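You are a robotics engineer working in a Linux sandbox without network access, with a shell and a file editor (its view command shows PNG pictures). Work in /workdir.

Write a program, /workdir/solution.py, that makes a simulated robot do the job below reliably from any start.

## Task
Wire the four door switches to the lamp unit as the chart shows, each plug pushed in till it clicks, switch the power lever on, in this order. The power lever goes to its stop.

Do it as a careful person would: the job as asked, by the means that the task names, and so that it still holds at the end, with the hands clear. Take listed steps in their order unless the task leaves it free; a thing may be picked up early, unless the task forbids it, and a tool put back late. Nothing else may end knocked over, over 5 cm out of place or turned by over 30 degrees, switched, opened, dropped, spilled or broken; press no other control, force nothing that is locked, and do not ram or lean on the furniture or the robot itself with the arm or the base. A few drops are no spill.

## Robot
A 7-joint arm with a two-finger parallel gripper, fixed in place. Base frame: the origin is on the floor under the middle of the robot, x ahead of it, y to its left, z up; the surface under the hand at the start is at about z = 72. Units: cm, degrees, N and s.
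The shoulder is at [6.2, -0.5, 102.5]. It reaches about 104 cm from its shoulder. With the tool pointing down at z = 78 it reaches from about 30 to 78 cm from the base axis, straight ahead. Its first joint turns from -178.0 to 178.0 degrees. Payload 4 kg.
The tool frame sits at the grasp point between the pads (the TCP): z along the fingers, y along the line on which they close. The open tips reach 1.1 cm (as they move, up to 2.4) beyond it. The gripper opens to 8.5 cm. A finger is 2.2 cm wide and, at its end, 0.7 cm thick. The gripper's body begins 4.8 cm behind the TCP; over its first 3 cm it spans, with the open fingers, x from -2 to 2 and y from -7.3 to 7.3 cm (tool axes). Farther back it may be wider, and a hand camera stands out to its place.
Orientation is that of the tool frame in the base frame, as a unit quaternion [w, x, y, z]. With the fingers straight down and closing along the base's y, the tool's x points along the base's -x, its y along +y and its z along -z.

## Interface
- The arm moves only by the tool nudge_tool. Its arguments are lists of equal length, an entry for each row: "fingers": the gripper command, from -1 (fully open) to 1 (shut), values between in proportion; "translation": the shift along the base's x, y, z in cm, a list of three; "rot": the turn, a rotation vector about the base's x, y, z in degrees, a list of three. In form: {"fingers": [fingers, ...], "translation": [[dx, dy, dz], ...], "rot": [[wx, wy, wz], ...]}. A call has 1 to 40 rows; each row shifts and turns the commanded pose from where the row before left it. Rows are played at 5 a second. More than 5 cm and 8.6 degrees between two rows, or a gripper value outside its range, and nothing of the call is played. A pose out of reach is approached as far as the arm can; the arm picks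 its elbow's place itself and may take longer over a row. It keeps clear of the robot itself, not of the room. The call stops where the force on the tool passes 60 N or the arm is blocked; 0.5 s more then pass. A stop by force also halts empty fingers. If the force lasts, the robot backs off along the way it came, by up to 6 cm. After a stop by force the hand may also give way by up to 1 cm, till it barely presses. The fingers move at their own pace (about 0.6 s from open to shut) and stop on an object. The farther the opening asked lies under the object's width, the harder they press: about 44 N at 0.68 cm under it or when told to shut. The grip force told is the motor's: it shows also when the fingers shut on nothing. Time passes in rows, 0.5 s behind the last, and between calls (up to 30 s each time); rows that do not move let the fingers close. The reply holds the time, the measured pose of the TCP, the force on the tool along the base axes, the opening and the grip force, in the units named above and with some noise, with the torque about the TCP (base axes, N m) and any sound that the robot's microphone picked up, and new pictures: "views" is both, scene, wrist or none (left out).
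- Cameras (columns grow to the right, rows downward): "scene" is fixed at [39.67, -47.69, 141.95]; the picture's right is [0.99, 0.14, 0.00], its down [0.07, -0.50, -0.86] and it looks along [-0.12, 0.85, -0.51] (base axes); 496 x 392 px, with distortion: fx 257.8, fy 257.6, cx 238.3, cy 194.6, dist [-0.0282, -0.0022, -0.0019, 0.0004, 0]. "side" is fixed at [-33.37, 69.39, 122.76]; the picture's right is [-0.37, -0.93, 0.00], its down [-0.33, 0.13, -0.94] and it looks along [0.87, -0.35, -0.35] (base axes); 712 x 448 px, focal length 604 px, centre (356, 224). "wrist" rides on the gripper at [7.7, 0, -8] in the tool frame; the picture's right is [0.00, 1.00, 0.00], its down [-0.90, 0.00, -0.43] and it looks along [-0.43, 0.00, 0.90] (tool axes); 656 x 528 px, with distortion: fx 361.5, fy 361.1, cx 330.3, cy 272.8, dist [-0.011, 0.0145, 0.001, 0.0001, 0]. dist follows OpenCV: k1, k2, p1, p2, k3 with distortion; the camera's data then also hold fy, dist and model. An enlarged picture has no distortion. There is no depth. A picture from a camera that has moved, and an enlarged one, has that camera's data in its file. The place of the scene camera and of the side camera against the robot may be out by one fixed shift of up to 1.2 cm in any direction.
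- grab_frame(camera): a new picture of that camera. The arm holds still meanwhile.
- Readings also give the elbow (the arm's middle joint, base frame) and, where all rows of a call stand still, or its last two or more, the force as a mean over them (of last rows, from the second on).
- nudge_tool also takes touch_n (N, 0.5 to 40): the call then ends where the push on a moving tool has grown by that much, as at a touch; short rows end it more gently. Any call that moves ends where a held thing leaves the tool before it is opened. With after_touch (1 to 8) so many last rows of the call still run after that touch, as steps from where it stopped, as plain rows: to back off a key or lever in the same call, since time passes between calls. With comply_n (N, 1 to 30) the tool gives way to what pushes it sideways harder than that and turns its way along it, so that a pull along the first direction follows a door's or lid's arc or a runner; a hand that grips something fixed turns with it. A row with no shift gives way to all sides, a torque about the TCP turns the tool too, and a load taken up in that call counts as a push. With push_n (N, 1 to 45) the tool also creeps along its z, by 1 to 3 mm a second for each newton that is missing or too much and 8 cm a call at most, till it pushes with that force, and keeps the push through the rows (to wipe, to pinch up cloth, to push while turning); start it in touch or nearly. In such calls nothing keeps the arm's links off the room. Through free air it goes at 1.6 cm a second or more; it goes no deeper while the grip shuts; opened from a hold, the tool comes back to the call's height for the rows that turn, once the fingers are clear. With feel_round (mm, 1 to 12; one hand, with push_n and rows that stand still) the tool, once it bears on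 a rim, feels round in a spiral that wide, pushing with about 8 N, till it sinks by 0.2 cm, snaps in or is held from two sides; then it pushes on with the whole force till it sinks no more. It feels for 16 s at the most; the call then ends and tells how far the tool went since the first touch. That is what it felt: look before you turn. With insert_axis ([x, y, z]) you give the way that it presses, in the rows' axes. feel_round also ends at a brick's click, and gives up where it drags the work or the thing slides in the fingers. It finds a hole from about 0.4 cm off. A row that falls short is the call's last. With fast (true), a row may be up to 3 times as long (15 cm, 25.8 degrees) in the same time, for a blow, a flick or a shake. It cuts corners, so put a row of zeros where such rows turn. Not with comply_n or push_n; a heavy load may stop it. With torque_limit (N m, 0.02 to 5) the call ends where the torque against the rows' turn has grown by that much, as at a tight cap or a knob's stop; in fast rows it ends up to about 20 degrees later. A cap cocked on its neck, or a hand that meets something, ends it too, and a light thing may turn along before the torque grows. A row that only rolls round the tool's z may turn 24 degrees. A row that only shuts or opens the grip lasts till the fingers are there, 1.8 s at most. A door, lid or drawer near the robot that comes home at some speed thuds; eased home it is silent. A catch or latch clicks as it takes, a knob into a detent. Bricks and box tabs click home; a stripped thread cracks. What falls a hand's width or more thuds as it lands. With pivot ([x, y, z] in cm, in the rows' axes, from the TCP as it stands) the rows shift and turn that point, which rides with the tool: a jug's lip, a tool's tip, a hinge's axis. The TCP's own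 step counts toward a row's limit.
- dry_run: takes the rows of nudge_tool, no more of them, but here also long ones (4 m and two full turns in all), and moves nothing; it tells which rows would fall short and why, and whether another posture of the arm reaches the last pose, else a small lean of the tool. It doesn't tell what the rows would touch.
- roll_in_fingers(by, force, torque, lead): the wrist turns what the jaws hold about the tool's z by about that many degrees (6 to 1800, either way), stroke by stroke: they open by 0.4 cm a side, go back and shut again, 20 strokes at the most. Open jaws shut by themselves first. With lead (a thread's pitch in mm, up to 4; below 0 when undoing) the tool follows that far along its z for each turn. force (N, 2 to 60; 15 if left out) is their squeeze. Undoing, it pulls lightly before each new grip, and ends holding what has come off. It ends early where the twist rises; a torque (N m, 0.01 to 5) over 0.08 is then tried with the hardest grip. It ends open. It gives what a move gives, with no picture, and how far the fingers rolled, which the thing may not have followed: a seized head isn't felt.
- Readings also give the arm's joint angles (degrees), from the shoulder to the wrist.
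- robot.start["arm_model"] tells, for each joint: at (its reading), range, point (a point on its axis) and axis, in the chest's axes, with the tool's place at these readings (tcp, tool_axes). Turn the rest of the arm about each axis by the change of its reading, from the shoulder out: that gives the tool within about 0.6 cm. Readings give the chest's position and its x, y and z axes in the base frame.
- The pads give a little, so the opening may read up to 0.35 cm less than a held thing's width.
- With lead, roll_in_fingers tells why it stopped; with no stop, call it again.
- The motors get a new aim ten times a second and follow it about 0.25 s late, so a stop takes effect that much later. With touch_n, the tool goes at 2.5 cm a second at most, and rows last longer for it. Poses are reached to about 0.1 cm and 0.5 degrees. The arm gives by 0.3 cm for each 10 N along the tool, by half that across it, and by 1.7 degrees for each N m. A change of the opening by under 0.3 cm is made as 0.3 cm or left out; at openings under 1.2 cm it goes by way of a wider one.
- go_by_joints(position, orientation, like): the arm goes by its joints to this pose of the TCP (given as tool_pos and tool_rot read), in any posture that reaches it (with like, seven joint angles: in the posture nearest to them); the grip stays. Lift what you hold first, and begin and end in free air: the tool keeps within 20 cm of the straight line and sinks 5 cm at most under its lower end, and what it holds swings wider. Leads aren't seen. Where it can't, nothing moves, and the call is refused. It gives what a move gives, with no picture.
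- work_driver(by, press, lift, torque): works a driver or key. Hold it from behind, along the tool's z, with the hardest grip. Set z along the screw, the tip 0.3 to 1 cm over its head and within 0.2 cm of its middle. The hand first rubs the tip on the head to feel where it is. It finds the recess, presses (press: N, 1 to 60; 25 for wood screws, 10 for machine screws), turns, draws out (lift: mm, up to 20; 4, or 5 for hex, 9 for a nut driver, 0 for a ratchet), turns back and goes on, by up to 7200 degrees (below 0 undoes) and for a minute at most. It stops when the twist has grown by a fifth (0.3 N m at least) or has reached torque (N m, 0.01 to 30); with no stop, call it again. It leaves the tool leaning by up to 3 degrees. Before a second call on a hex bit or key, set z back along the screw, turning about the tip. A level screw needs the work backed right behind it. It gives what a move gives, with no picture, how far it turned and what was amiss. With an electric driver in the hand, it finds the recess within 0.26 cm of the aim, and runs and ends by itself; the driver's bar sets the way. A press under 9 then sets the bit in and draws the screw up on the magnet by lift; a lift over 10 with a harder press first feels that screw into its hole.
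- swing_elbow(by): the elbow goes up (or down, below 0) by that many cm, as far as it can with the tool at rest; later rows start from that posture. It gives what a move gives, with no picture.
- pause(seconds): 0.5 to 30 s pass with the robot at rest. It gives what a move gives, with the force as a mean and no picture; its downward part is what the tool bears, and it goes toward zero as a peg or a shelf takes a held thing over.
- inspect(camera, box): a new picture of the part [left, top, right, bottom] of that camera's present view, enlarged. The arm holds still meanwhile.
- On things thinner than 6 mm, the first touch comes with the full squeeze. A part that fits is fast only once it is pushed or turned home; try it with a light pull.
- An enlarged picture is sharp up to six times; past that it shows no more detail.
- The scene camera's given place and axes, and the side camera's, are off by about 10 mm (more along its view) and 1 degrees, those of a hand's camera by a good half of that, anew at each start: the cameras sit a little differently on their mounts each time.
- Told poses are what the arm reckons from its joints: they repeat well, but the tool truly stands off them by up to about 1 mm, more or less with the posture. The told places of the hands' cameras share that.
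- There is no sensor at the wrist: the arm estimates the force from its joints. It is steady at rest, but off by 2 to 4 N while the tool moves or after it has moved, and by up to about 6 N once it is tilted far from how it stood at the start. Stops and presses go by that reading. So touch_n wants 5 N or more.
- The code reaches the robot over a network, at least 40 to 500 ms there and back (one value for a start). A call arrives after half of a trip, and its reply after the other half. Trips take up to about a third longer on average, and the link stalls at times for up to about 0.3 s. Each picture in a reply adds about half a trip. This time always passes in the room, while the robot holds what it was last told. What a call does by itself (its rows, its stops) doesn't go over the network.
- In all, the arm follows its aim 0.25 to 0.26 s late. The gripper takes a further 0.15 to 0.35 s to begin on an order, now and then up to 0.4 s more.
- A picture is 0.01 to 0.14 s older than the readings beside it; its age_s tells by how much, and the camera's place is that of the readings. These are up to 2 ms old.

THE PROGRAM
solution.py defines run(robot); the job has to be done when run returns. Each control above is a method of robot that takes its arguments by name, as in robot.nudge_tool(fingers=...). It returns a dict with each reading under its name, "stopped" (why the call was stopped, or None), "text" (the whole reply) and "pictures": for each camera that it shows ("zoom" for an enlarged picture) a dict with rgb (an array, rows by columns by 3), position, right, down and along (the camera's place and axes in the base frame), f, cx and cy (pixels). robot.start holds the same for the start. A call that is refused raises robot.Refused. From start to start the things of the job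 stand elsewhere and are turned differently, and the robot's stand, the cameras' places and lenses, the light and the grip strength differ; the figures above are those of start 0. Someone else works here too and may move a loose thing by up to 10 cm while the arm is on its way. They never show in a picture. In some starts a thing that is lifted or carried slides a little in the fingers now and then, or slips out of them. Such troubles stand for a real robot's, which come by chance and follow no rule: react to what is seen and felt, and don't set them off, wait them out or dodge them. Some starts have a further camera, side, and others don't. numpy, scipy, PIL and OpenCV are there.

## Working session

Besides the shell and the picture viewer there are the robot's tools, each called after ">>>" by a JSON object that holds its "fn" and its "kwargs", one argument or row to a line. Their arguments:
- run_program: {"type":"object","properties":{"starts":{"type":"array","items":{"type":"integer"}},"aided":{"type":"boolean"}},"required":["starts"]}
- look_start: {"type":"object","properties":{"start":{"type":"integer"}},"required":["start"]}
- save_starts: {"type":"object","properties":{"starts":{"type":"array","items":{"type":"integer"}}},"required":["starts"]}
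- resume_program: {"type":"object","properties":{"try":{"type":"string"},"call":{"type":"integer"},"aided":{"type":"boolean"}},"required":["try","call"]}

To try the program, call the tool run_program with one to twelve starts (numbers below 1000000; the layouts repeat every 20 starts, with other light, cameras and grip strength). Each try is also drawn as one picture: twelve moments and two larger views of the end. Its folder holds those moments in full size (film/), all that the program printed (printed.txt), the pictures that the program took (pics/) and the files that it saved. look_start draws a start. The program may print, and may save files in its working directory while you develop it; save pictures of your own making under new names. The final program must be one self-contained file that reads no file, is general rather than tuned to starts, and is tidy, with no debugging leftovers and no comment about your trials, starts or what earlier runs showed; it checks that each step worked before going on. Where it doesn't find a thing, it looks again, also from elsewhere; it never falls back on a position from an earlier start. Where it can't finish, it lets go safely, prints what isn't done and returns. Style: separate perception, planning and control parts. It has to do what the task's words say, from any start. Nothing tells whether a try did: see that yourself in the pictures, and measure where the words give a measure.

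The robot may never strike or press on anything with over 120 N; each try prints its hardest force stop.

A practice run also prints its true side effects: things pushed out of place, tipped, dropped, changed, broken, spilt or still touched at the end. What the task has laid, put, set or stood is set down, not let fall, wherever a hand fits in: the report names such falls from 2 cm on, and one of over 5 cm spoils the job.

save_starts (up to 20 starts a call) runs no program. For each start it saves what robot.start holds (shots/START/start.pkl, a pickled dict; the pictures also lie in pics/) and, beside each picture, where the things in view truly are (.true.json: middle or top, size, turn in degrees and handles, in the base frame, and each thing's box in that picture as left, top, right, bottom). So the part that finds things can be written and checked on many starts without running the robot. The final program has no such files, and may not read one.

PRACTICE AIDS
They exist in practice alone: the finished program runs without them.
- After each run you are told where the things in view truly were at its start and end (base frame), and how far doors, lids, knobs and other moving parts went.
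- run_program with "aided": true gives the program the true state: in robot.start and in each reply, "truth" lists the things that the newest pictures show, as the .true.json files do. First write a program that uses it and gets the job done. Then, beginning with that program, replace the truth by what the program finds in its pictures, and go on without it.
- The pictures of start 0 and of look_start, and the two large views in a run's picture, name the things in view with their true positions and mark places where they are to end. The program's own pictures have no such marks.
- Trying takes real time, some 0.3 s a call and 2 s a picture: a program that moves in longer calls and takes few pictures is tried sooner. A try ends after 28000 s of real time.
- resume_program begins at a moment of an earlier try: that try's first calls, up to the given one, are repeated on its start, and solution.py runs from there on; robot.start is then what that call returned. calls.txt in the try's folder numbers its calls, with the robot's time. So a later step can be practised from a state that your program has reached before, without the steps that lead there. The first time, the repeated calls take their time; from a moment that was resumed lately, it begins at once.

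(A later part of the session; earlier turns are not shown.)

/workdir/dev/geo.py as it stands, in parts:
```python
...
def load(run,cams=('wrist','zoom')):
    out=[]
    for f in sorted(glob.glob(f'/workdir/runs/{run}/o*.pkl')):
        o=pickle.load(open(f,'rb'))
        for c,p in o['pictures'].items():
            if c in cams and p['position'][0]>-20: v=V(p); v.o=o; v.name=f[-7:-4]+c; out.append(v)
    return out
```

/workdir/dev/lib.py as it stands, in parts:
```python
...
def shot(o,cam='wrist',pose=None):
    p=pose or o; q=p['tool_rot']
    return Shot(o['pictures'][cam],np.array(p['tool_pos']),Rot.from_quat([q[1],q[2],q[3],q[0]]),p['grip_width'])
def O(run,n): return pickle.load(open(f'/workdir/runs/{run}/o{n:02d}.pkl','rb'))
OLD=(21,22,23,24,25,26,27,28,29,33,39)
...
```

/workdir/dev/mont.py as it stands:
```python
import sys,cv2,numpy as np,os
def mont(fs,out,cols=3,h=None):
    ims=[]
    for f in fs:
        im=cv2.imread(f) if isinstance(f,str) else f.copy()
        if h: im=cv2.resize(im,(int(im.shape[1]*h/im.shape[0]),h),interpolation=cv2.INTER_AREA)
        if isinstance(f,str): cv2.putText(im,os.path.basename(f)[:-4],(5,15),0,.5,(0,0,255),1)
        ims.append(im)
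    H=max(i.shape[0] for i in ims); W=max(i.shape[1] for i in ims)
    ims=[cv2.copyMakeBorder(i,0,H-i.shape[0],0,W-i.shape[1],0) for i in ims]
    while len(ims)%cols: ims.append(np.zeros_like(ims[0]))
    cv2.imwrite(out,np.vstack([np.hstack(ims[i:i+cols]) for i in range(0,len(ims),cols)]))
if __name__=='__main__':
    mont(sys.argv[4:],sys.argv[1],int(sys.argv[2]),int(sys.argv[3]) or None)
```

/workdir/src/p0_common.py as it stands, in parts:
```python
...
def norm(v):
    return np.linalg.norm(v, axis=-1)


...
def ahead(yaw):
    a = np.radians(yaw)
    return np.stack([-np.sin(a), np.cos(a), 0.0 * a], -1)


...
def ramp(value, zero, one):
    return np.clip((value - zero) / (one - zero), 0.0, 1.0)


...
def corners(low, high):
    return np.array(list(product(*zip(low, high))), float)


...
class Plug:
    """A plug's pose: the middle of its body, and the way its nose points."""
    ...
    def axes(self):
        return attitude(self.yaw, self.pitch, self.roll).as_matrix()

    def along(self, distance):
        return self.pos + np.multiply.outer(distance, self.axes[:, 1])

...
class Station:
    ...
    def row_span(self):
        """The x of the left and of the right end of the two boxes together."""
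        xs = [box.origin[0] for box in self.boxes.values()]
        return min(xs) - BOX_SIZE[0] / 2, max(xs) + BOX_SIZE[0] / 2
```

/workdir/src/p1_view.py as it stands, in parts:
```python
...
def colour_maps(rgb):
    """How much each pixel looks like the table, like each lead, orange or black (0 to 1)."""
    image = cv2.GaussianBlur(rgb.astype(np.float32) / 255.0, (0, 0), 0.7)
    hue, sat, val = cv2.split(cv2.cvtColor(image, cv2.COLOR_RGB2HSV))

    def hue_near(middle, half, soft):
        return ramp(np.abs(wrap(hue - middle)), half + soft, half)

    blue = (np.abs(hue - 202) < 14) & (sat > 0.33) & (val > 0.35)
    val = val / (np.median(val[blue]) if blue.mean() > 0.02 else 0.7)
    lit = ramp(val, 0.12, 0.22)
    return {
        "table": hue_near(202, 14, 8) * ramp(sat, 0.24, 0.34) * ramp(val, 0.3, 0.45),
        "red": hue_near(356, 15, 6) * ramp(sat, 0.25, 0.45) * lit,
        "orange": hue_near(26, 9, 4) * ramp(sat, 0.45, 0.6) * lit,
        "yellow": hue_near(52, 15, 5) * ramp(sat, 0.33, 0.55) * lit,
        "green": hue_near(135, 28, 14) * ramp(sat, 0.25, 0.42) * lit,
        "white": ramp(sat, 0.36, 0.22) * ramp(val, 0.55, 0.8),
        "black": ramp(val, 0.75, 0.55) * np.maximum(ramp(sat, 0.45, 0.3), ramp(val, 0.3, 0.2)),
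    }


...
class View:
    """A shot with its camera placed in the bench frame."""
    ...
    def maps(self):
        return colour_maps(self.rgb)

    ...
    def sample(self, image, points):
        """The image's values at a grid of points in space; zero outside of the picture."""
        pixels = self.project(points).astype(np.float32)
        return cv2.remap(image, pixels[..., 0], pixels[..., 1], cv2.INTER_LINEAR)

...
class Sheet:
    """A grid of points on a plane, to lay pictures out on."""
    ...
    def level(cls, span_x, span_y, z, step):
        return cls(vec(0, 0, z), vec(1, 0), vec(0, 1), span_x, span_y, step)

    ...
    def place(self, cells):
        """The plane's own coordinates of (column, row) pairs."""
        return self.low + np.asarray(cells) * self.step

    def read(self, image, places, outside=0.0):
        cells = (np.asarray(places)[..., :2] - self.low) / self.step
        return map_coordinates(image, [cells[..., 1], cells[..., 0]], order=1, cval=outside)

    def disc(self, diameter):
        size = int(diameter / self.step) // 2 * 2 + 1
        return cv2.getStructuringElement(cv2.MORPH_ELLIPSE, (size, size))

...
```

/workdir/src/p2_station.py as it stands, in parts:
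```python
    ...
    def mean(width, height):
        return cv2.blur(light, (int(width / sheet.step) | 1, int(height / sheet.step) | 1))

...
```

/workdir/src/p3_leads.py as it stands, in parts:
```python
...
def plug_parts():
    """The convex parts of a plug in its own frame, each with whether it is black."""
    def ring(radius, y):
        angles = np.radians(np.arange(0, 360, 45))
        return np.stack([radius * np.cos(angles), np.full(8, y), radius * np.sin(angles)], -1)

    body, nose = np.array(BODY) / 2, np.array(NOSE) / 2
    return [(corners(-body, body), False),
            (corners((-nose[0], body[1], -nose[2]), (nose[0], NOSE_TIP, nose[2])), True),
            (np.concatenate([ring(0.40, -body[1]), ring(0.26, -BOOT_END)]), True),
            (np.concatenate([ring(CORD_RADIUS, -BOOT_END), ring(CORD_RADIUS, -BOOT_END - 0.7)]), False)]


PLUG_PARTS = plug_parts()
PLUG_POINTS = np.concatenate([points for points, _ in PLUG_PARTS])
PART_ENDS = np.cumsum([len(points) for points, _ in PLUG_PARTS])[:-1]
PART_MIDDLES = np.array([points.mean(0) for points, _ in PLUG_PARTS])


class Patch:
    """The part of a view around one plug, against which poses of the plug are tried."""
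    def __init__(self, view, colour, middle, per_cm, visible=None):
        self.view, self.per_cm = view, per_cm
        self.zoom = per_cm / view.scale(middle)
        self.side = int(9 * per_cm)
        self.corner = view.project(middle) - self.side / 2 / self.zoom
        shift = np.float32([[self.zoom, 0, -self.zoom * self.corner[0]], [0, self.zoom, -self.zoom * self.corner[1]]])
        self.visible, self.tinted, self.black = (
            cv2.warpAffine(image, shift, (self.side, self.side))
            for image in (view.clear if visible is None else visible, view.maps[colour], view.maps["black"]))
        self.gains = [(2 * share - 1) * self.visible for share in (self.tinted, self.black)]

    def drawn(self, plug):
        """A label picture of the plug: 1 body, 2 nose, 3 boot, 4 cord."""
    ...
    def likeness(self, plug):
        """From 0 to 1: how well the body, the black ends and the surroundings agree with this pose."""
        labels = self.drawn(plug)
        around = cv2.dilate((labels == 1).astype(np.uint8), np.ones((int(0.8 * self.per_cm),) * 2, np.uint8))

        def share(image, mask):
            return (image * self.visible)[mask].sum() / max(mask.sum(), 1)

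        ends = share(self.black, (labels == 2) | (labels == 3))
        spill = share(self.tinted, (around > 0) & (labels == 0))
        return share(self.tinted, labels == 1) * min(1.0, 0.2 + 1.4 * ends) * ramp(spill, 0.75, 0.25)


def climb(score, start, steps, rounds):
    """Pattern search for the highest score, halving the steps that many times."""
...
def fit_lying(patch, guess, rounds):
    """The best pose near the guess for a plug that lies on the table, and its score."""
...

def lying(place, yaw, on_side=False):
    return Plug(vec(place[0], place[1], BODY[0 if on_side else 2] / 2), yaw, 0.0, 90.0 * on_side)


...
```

View /workdir/dev/a.png

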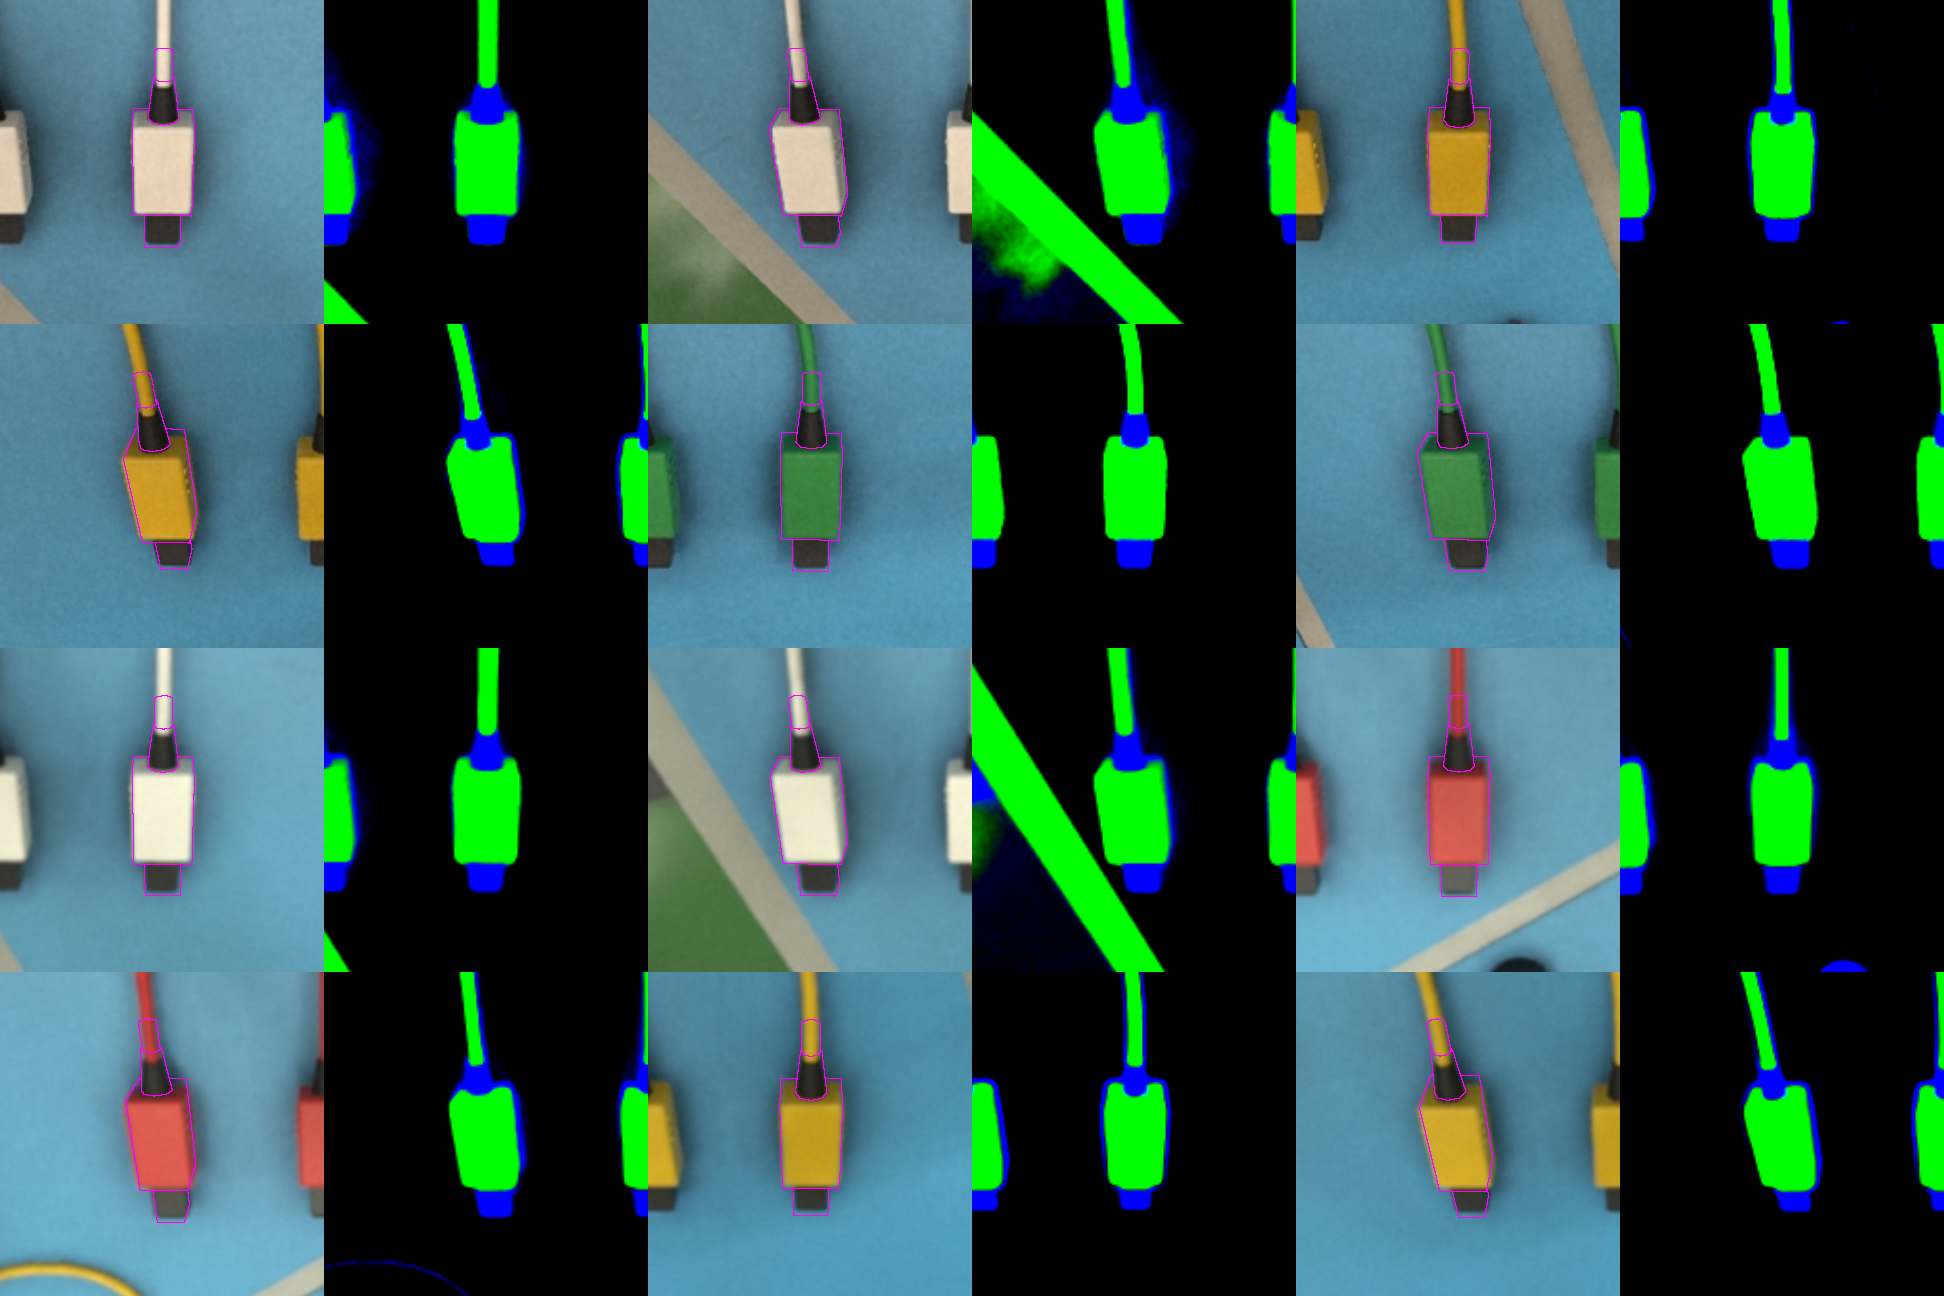

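```bash
cd /workdir/src; python3 - <<'E'
s=open('p3_leads.py').read()
s=s.replace("PART_MIDDLES = np.array([points.mean(0) for points, _ in PLUG_PARTS])\n","")
s=s.replace('''    """The convex parts of a plug in its own frame, each with whether it is black."""''','''    """The convex parts of a plug in its own frame: body, nose, boot and a stub of cord."""''')
s=s.replace('''    body, nose = np.array(BODY) / 2, np.array(NOSE) / 2
    return [(corners(-body, body), False),
            (corners((-nose[0], body[1], -nose[2]), (nose[0], NOSE_TIP, nose[2])), True),
            (np.concatenate([ring(0.40, -body[1]), ring(0.26, -BOOT_END)]), True),
            (np.concatenate([ring(CORD_RADIUS, -BOOT_END), ring(CORD_RADIUS, -BOOT_END - 0.7)]), False)]
''','''    def rounded(low, high, radius):
        return np.concatenate([corners(low + inset, high - inset) for inset in radius * (1 - np.eye(3))])

    body, nose = np.array(BODY) / 2, np.array(NOSE) / 2
    return [rounded(-body, body, 0.1),
            rounded(vec(-nose[0], body[1], -nose[2]), vec(nose[0], NOSE_TIP, nose[2]), 0.04),
            np.concatenate([ring(0.40, -body[1]), ring(0.26, -BOOT_END)]),
            np.concatenate([ring(CORD_RADIUS, -BOOT_END), ring(CORD_RADIUS, -BOOT_END - 0.7)])]
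''')
s=s.replace('''PLUG_POINTS = np.concatenate([points for points, _ in PLUG_PARTS])
PART_ENDS = np.cumsum([len(points) for points, _ in PLUG_PARTS])[:-1]''','''PLUG_POINTS = np.concatenate(PLUG_PARTS)
PART_ENDS = np.cumsum([len(points) for points in PLUG_PARTS])[:-1]''')
s=s.replace('''        self.visible, self.tinted, self.black = (
            cv2.warpAffine(image, shift, (self.side, self.side))
            for image in (view.clear if visible is None else visible, view.maps[colour], view.maps["black"]))
''','''        layers = view.clear if visible is None else visible, view.maps[colour], view.maps["black"], view.maps["table"]
        self.visible, self.tinted, self.black, self.table = (
            cv2.warpAffine(layer, shift, (self.side, self.side)) for layer in layers)
''')
s=s.replace('''        around = cv2.dilate((labels == 1).astype(np.uint8), np.ones((int(0.8 * self.per_cm),) * 2, np.uint8))
''','''        around = cv2.dilate((labels > 0).astype(np.uint8), np.ones((int(1.6 * self.per_cm),) * 2, np.uint8))
''')
s=s.replace('''        ends = share(self.black, (labels == 2) | (labels == 3))
        spill = share(self.tinted, (around > 0) & (labels == 0))
        return share(self.tinted, labels == 1) * min(1.0, 0.2 + 1.4 * ends) * ramp(spill, 0.75, 0.25)
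''','''        ends = share(self.black, (labels == 2) | (labels == 3))
        ground = share(self.table, (around > 0) & (labels == 0))
        return share(self.tinted, labels == 1) * ramp(ends, -0.1, 0.6) * ramp(ground, 0.0, 0.3)
''')
i=s.index('def lying(')
s=s[:i]+'''def lying(place, yaw):
    return Plug(vec(place[0], place[1], BODY[2] / 2), yaw)


def distinct(plugs):
    kept = []
    for plug in sorted(plugs, key=lambda p: -p.match):
        if all(norm(plug.pos - other.pos) > 1.3 for other in kept):
            kept.append(plug)
    return kept


def find_plugs(view, colour, sheet):
    """The plugs of that colour that lie on the table within the sheet, best match first."""
    tinted = view.sample(view.maps[colour] * view.clear, sheet.points + 0.9 * UP)
    tinted *= sheet.points[..., 1] > view.station.edge - 0.5
    solid = cv2.morphologyEx((tinted > 0.5).astype(np.uint8), cv2.MORPH_CLOSE, sheet.disc(0.5))
    depth = cv2.distanceTransform(solid, cv2.DIST_L2, 5) * sheet.step
    wide = cv2.dilate((depth > 2.2).astype(np.uint8), sheet.disc(7.0))
    filled = cv2.GaussianBlur(solid.astype(np.float32), (0, 0), 0.6 / sheet.step) * (depth > 0.55) * (wide == 0)
    plugs = []
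    for _ in range(14):
        if filled.max() < 0.6:
            break
        row, column = np.unravel_index(filled.argmax(), filled.shape)
        cv2.circle(filled, (int(column), int(row)), int(1.3 / sheet.step), 0, -1)
        seed = sheet.place([column, row])
        patch = Patch(view, colour, lying(seed, 0).pos, 12)
        guesses = sorted((lying(seed, yaw) for yaw in range(0, 360, 20)), key=patch.score)[-3:]
        plug, _ = max((fit_lying(patch, guess, 2) for guess in guesses), key=lambda fit: fit[1])
        plugs.append(replace(plug, match=patch.likeness(plug)))
    return distinct([plug for plug in plugs if plug.match > 0.5])


def refine_plug(view, colour, rough):
    """A plug's exact pose on the table, from a close view."""
    patch = Patch(view, colour, rough.pos, 36)
    plug, _ = fit_lying(patch, lying(rough.pos, rough.yaw), 5)
    return replace(plug, match=patch.likeness(plug))


def cord_strength(view, colour, sheet):
    """From -1 (surely not) through 0 (unseen) to 1: whether that colour's cord lies on each cell."""
    points = sheet.points + 1.5 * CORD_RADIUS * UP
    tinted = view.sample(view.maps[colour], points)
    if colour == "white":
        light = view.sample(view.rgb[..., 0].astype(np.float32), points)
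        ridge = light - cv2.morphologyEx(light, cv2.MORPH_OPEN, sheet.disc(0.9))
        tinted = tinted * ramp(ridge / (light + 1), 0.1, 0.3)
    return (2 * ramp(tinted, 0.05, 0.5) - 1) * view.sample(view.clear, points)


def mosaic(views, sheet, layer):
    """One layer over the sheet, each cell taken from the view that shows it best."""
    result, best = np.zeros(sheet.points.shape[:2], np.float32), 0.0
    for view in views:
        quality = view.pos[2] / norm(sheet.points - view.pos) ** 2 * (view.sample(view.clear, sheet.points) > 0.99)
        result, best = np.where(quality > best, layer(view), result), np.maximum(quality, best)
    return result


def trace_cord(strength, sheet, start, yaw, step=0.5):
    """Follow a cord from a point along a yaw by beam search: its points, as far as it shows."""
    strength = cv2.GaussianBlur(cv2.dilate(strength, sheet.disc(0.45)), (0, 0), 0.2 / sheet.step)
    bends = np.linspace(-28, 28, 9)
    paths, yaws, scores = start[None, None] * FLAT, np.array([yaw], float), np.zeros(1)
    best, top = paths[0], 0.0
    for _ in range(int(CORD_LENGTH / step)):
        yaws = (yaws[:, None] + bends).ravel()
        tips = np.repeat(paths[:, -1], len(bends), 0) + step * ahead(yaws)
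        gain = sheet.read(strength, tips, -1.0) - 0.1 - np.tile((bends / 25) ** 2, len(paths))
        scores = np.repeat(scores, len(bends)) + gain
        order = np.argsort(-scores)
        _, first = np.unique(np.c_[tips[order, :2] / 0.3, yaws[order] / 10].round(), axis=0, return_index=True)
        keep = order[np.sort(first)[:300]]
        paths = np.concatenate([paths[keep // len(bends)], tips[keep, None]], 1)
        yaws, scores = yaws[keep], scores[keep]
        if scores[0] > top:
            best, top = paths[0], scores[0]
    return best


def locate_cord(view, colour, place, yaw):
    """The exact place and yaw of the piece of cord near that place, or None."""
    sheet = Sheet.level((place[0] - 4, place[0] + 4), (place[1] - 4, place[1] + 4), 0.0, 0.06)
    strength = cv2.GaussianBlur(cord_strength(view, colour, sheet), (0, 0), 0.15 / sheet.step)
    shifts, turns = (grid.ravel() for grid in np.meshgrid(np.arange(-1.6, 1.61, 0.05), np.arange(-36, 37, 3)))
    middles = place * FLAT + shifts[:, None] * ahead(yaw + 90)
    lines = middles[:, None] + np.linspace(-1.2, 1.2, 13)[:, None] * ahead(yaw + turns)[:, None]
    scores = sheet.read(strength, lines).mean(1)
    best = (scores - 0.1 * np.abs(shifts)).argmax()
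    return (middles[best], yaw + turns[best]) if scores[best] > 0.2 else None


def lead_stuff(view):
    """How much each pixel looks like a piece of some lead."""
    bright = view.maps["white"] * ramp(view.brightness, 0.95, 1.1)
    return np.maximum.reduce([bright, view.maps["red"], view.maps["yellow"], view.maps["green"]]) * view.clear


def clutter_seen(view, sheet):
    """Per cell: 1 where something bulky stands, 0 where the table is free, NaN where the view does not tell."""
    known = view.sample(view.clear, sheet.points) > 0.99
    free = np.maximum.reduce([view.maps[name] for name in ("table", "red", "yellow", "green")])
    foreign = ((view.sample(free, sheet.points) < 0.5) & known).astype(np.uint8)
    bulky = cv2.morphologyEx(foreign, cv2.MORPH_OPEN, sheet.disc(3.6)) * (sheet.points[..., 1] > view.station.edge)
    return np.where(known, bulky, np.nan)


@dataclass
class Scene:
    """What the newest views show of the table."""
    sheet: Sheet
    clutter: np.ndarray
    views: list = field(default_factory=list)
    plugs: dict = field(default_factory=lambda: {colour: [] for colour in COLOURS})
    seen: np.ndarray = None

    @classmethod
    def empty(cls, station):
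        left, right = station.row_span()
        sheet = Sheet.level((left - 26, right + 26), (station.edge - 4, 36), 0.0, 0.15)
        return cls(sheet, np.zeros(sheet.points.shape[:2], np.float32))

    def renewed(self):
        """A scene in which only the standing clutter is remembered."""
        return Scene(self.sheet, self.clutter)

    def add(self, view):
        self.views.append(view)
        for colour in COLOURS:
            self.plugs[colour] = distinct(self.plugs[colour] + find_plugs(view, colour, self.sheet))
        found = clutter_seen(view, self.sheet)
        self.seen = found if self.seen is None else np.fmin(self.seen, found)
        self.clutter = np.where(np.isnan(self.seen), self.clutter, self.seen).astype(np.float32)

    def cord(self, colour):
        return mosaic(self.views, self.sheet, lambda view: cord_strength(view, colour, self.sheet))

    def others(self, plug):
        return [other for plugs in self.plugs.values() for other in plugs if norm(other.pos - plug.pos) > 1.2]


def fit_held(view, colour, guess):
    """The pose of a plug between the fingers, which can shift and tip only in their plane."""
    visible = 1.0 - cv2.dilate(view.fingers, np.ones((9, 9), np.uint8))
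    patch = Patch(view, colour, guess.pos, 60, visible.astype(np.float32))
    sight = (guess.pos - view.pos) / norm(guess.pos - view.pos)
    across = np.cross(guess.axes[:, 0], sight)

    def plug(values):
        return replace(guess, pos=guess.pos + values[0] * across + values[1] * sight, pitch=guess.pitch + values[2])

    def score(values):
        return patch.score(plug(values)) - 0.1 * values[1] ** 2 - 2e-4 * values[2] ** 2

    held = plug(climb(score, np.zeros(3), [0.3, 0.3, 6], 5)[0])
    labels = patch.drawn(held)
    return replace(held, match=np.average(patch.tinted, weights=patch.visible * (labels == 1) + 1e-6))


'''
open('p3_leads.py','w').write(s)
s=open('p1_view.py').read()
s=s.replace('''        "table": hue_near''','''        "light": val,
        "table": hue_near''')
s=s.replace('''like each lead, orange or black (0 to 1)."""''','''like each lead, orange or black (0 to 1), and how light it is."""''')
open('p1_view.py','w').write(s)
s=open('p3_leads.py').read()
s=s.replace('view.brightness','view.maps["light"]')
open('p3_leads.py','w').write(s)
E
cd ../dev; cat >> lib.py <<'E'
def topview(sc,extra=None,scale=1):
    sh=sc.sheet; im=np.dstack([mosaic(sc.views,sh,lambda v:v.sample(v.rgb[...,c].astype(np.float32),sh.points+.3*UP)) for c in (2,1,0)]).astype(np.uint8).copy()
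    e=cv2.morphologyEx((sc.clutter>.5).astype(np.uint8),cv2.MORPH_GRADIENT,np.ones((2,2),np.uint8))>0; im[e]=(255,0,255)
    im=cv2.resize(im,None,fx=scale,fy=scale)
    px=lambda p:((np.asarray(p)[...,:2]-sh.low)/sh.step*scale).round().astype(np.int32)
    for c,ps in sc.plugs.items():
        for p in ps: cv2.arrowedLine(im,tuple(map(int,px(p.along(-1.3)))),tuple(map(int,px(p.along(4.)))),(0,0,0),1,tipLength=.3)
    for pts,col in extra or []: cv2.polylines(im,[px(pts)],False,col,1)
    return im[::-1].copy()
E
cat > t7.py <<'E'
from lib import *
from mont import mont
import time
sts=pickle.load(open('sts.pkl','rb')); ims=[]
for s in OLD:
    run=f'007_start{s}'; st=sts[s]; t0=time.time(); sc=Scene.empty(st)
    for k in range(9,13): sc.add(View(shot(O(run,k)),st))
    t1=time.time(); ex=[]; line=''
    for c in COLOURS:
        cs=sc.cord(c)
        for p in sc.plugs[c][:1]:
            tr=trace_cord(cs,sc.sheet,p.along(-BOOT_END),p.yaw+180); ex.append((tr,(0,0,0))); line+=f' {c[0]}{len(tr)/2}'
    print(s,round(t1-t0,1),round(time.time()-t1,1),{c:np.array([p.match for p in ps]) for c,ps in sc.plugs.items()},line)
    ims.append(topview(sc,ex))
mont(ims,'a.png',3)
E
python3 t7.py
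```

```text
21 5.5 2.8 {'white': array([0.98, 0.96, 0.77, 0.7 , 0.63, 0.63, 0.57]), 'red': array([0.95, 0.93]), 'yellow': array([0.79, 0.75]), 'green': array([0.89, 0.87])}  w36.5 r36.5 y36.5 g36.5
22 5.9 2.2 {'white': array([0.97, 0.95, 0.72, 0.71, 0.67, 0.63, 0.62, 0.54, 0.52]), 'red': array([0.93, 0.9 ]), 'yellow': array([0.9 , 0.86]), 'green': array([0.92, 0.83])}  w36.5 r36.5 y36.5 g36.5
23 4.9 2.7 {'white': array([0.97, 0.97, 0.61, 0.52]), 'red': array([0.9 , 0.85]), 'yellow': array([0.7 , 0.68]), 'green': array([0.7 , 0.53])}  w36.5 r36.5 y36.5 g36.5
24 5.8 1.9 {'white': array([0.99, 0.96, 0.81, 0.73, 0.69, 0.65, 0.6 , 0.59, 0.58]), 'red': array([0.9 , 0.83]), 'yellow': array([0.72, 0.71]), 'green': array([0.95, 0.94])}  w36.5 r36.5 y36.5 g36.5
25 6.2 2.6 {'white': array([0.96, 0.94, 0.66, 0.66, 0.66]), 'red': array([0.94, 0.9 ]), 'yellow': array([0.66, 0.64]), 'green': array([0.86, 0.82])}  w36.5 r36.5 y36.5 g36.5
26 4.8 2.7 {'white': array([0.98, 0.97, 0.64, 0.64, 0.59, 0.57]), 'red': array([0.92, 0.9 ]), 'yellow': array([0.69, 0.68]), 'green': array([0.87, 0.85])}  w36.5 r36.5 y36.5 g36.5
27 4.6 2.7 {'white': array([0.96, 0.93, 0.74, 0.68, 0.65, 0.63, 0.6 ]), 'red': array([0.9 , 0.85]), 'yellow': array([0.68, 0.65]), 'green': array([0.68, 0.66])}  w36.5 r36.5 y36.5 g36.5
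28 6.9 2.8 {'white': array([0.97, 0.96, 0.74, 0.73, 0.72, 0.71, 0.54, 0.52, 0.52, 0.51]), 'red': array([0.9 , 0.88]), 'yellow': array([0.85, 0.82]), 'green': array([0.92, 0.92])}  w36.0 r36.5 y36.5 g36.5
29 6.3 2.7 {'white': array([0.96, 0.84, 0.76, 0.61, 0.59, 0.58]), 'red': array([0.92, 0.88]), 'yellow': array([0.86, 0.83]), 'green': array([0.84, 0.82])}  w36.5 r36.5 y36.5 g36.5
33 4.3 2.2 {'white': array([0.96, 0.95, 0.69, 0.65, 0.56, 0.55, 0.54]), 'red': array([0.91, 0.85]), 'yellow': array([0.55, 0.53]), 'green': array([0.68, 0.67])}  w36.5 r36.5 y36.5 g36.5
39 5.5 2.0 {'white': array([0.97, 0.95, 0.7 , 0.65, 0.64]), 'red': array([0.89, 0.88]), 'yellow': array([0.83, 0.78]), 'green': array([0.9 , 0.89])}  w36.5 r36.5 y36.5 g36.5
```

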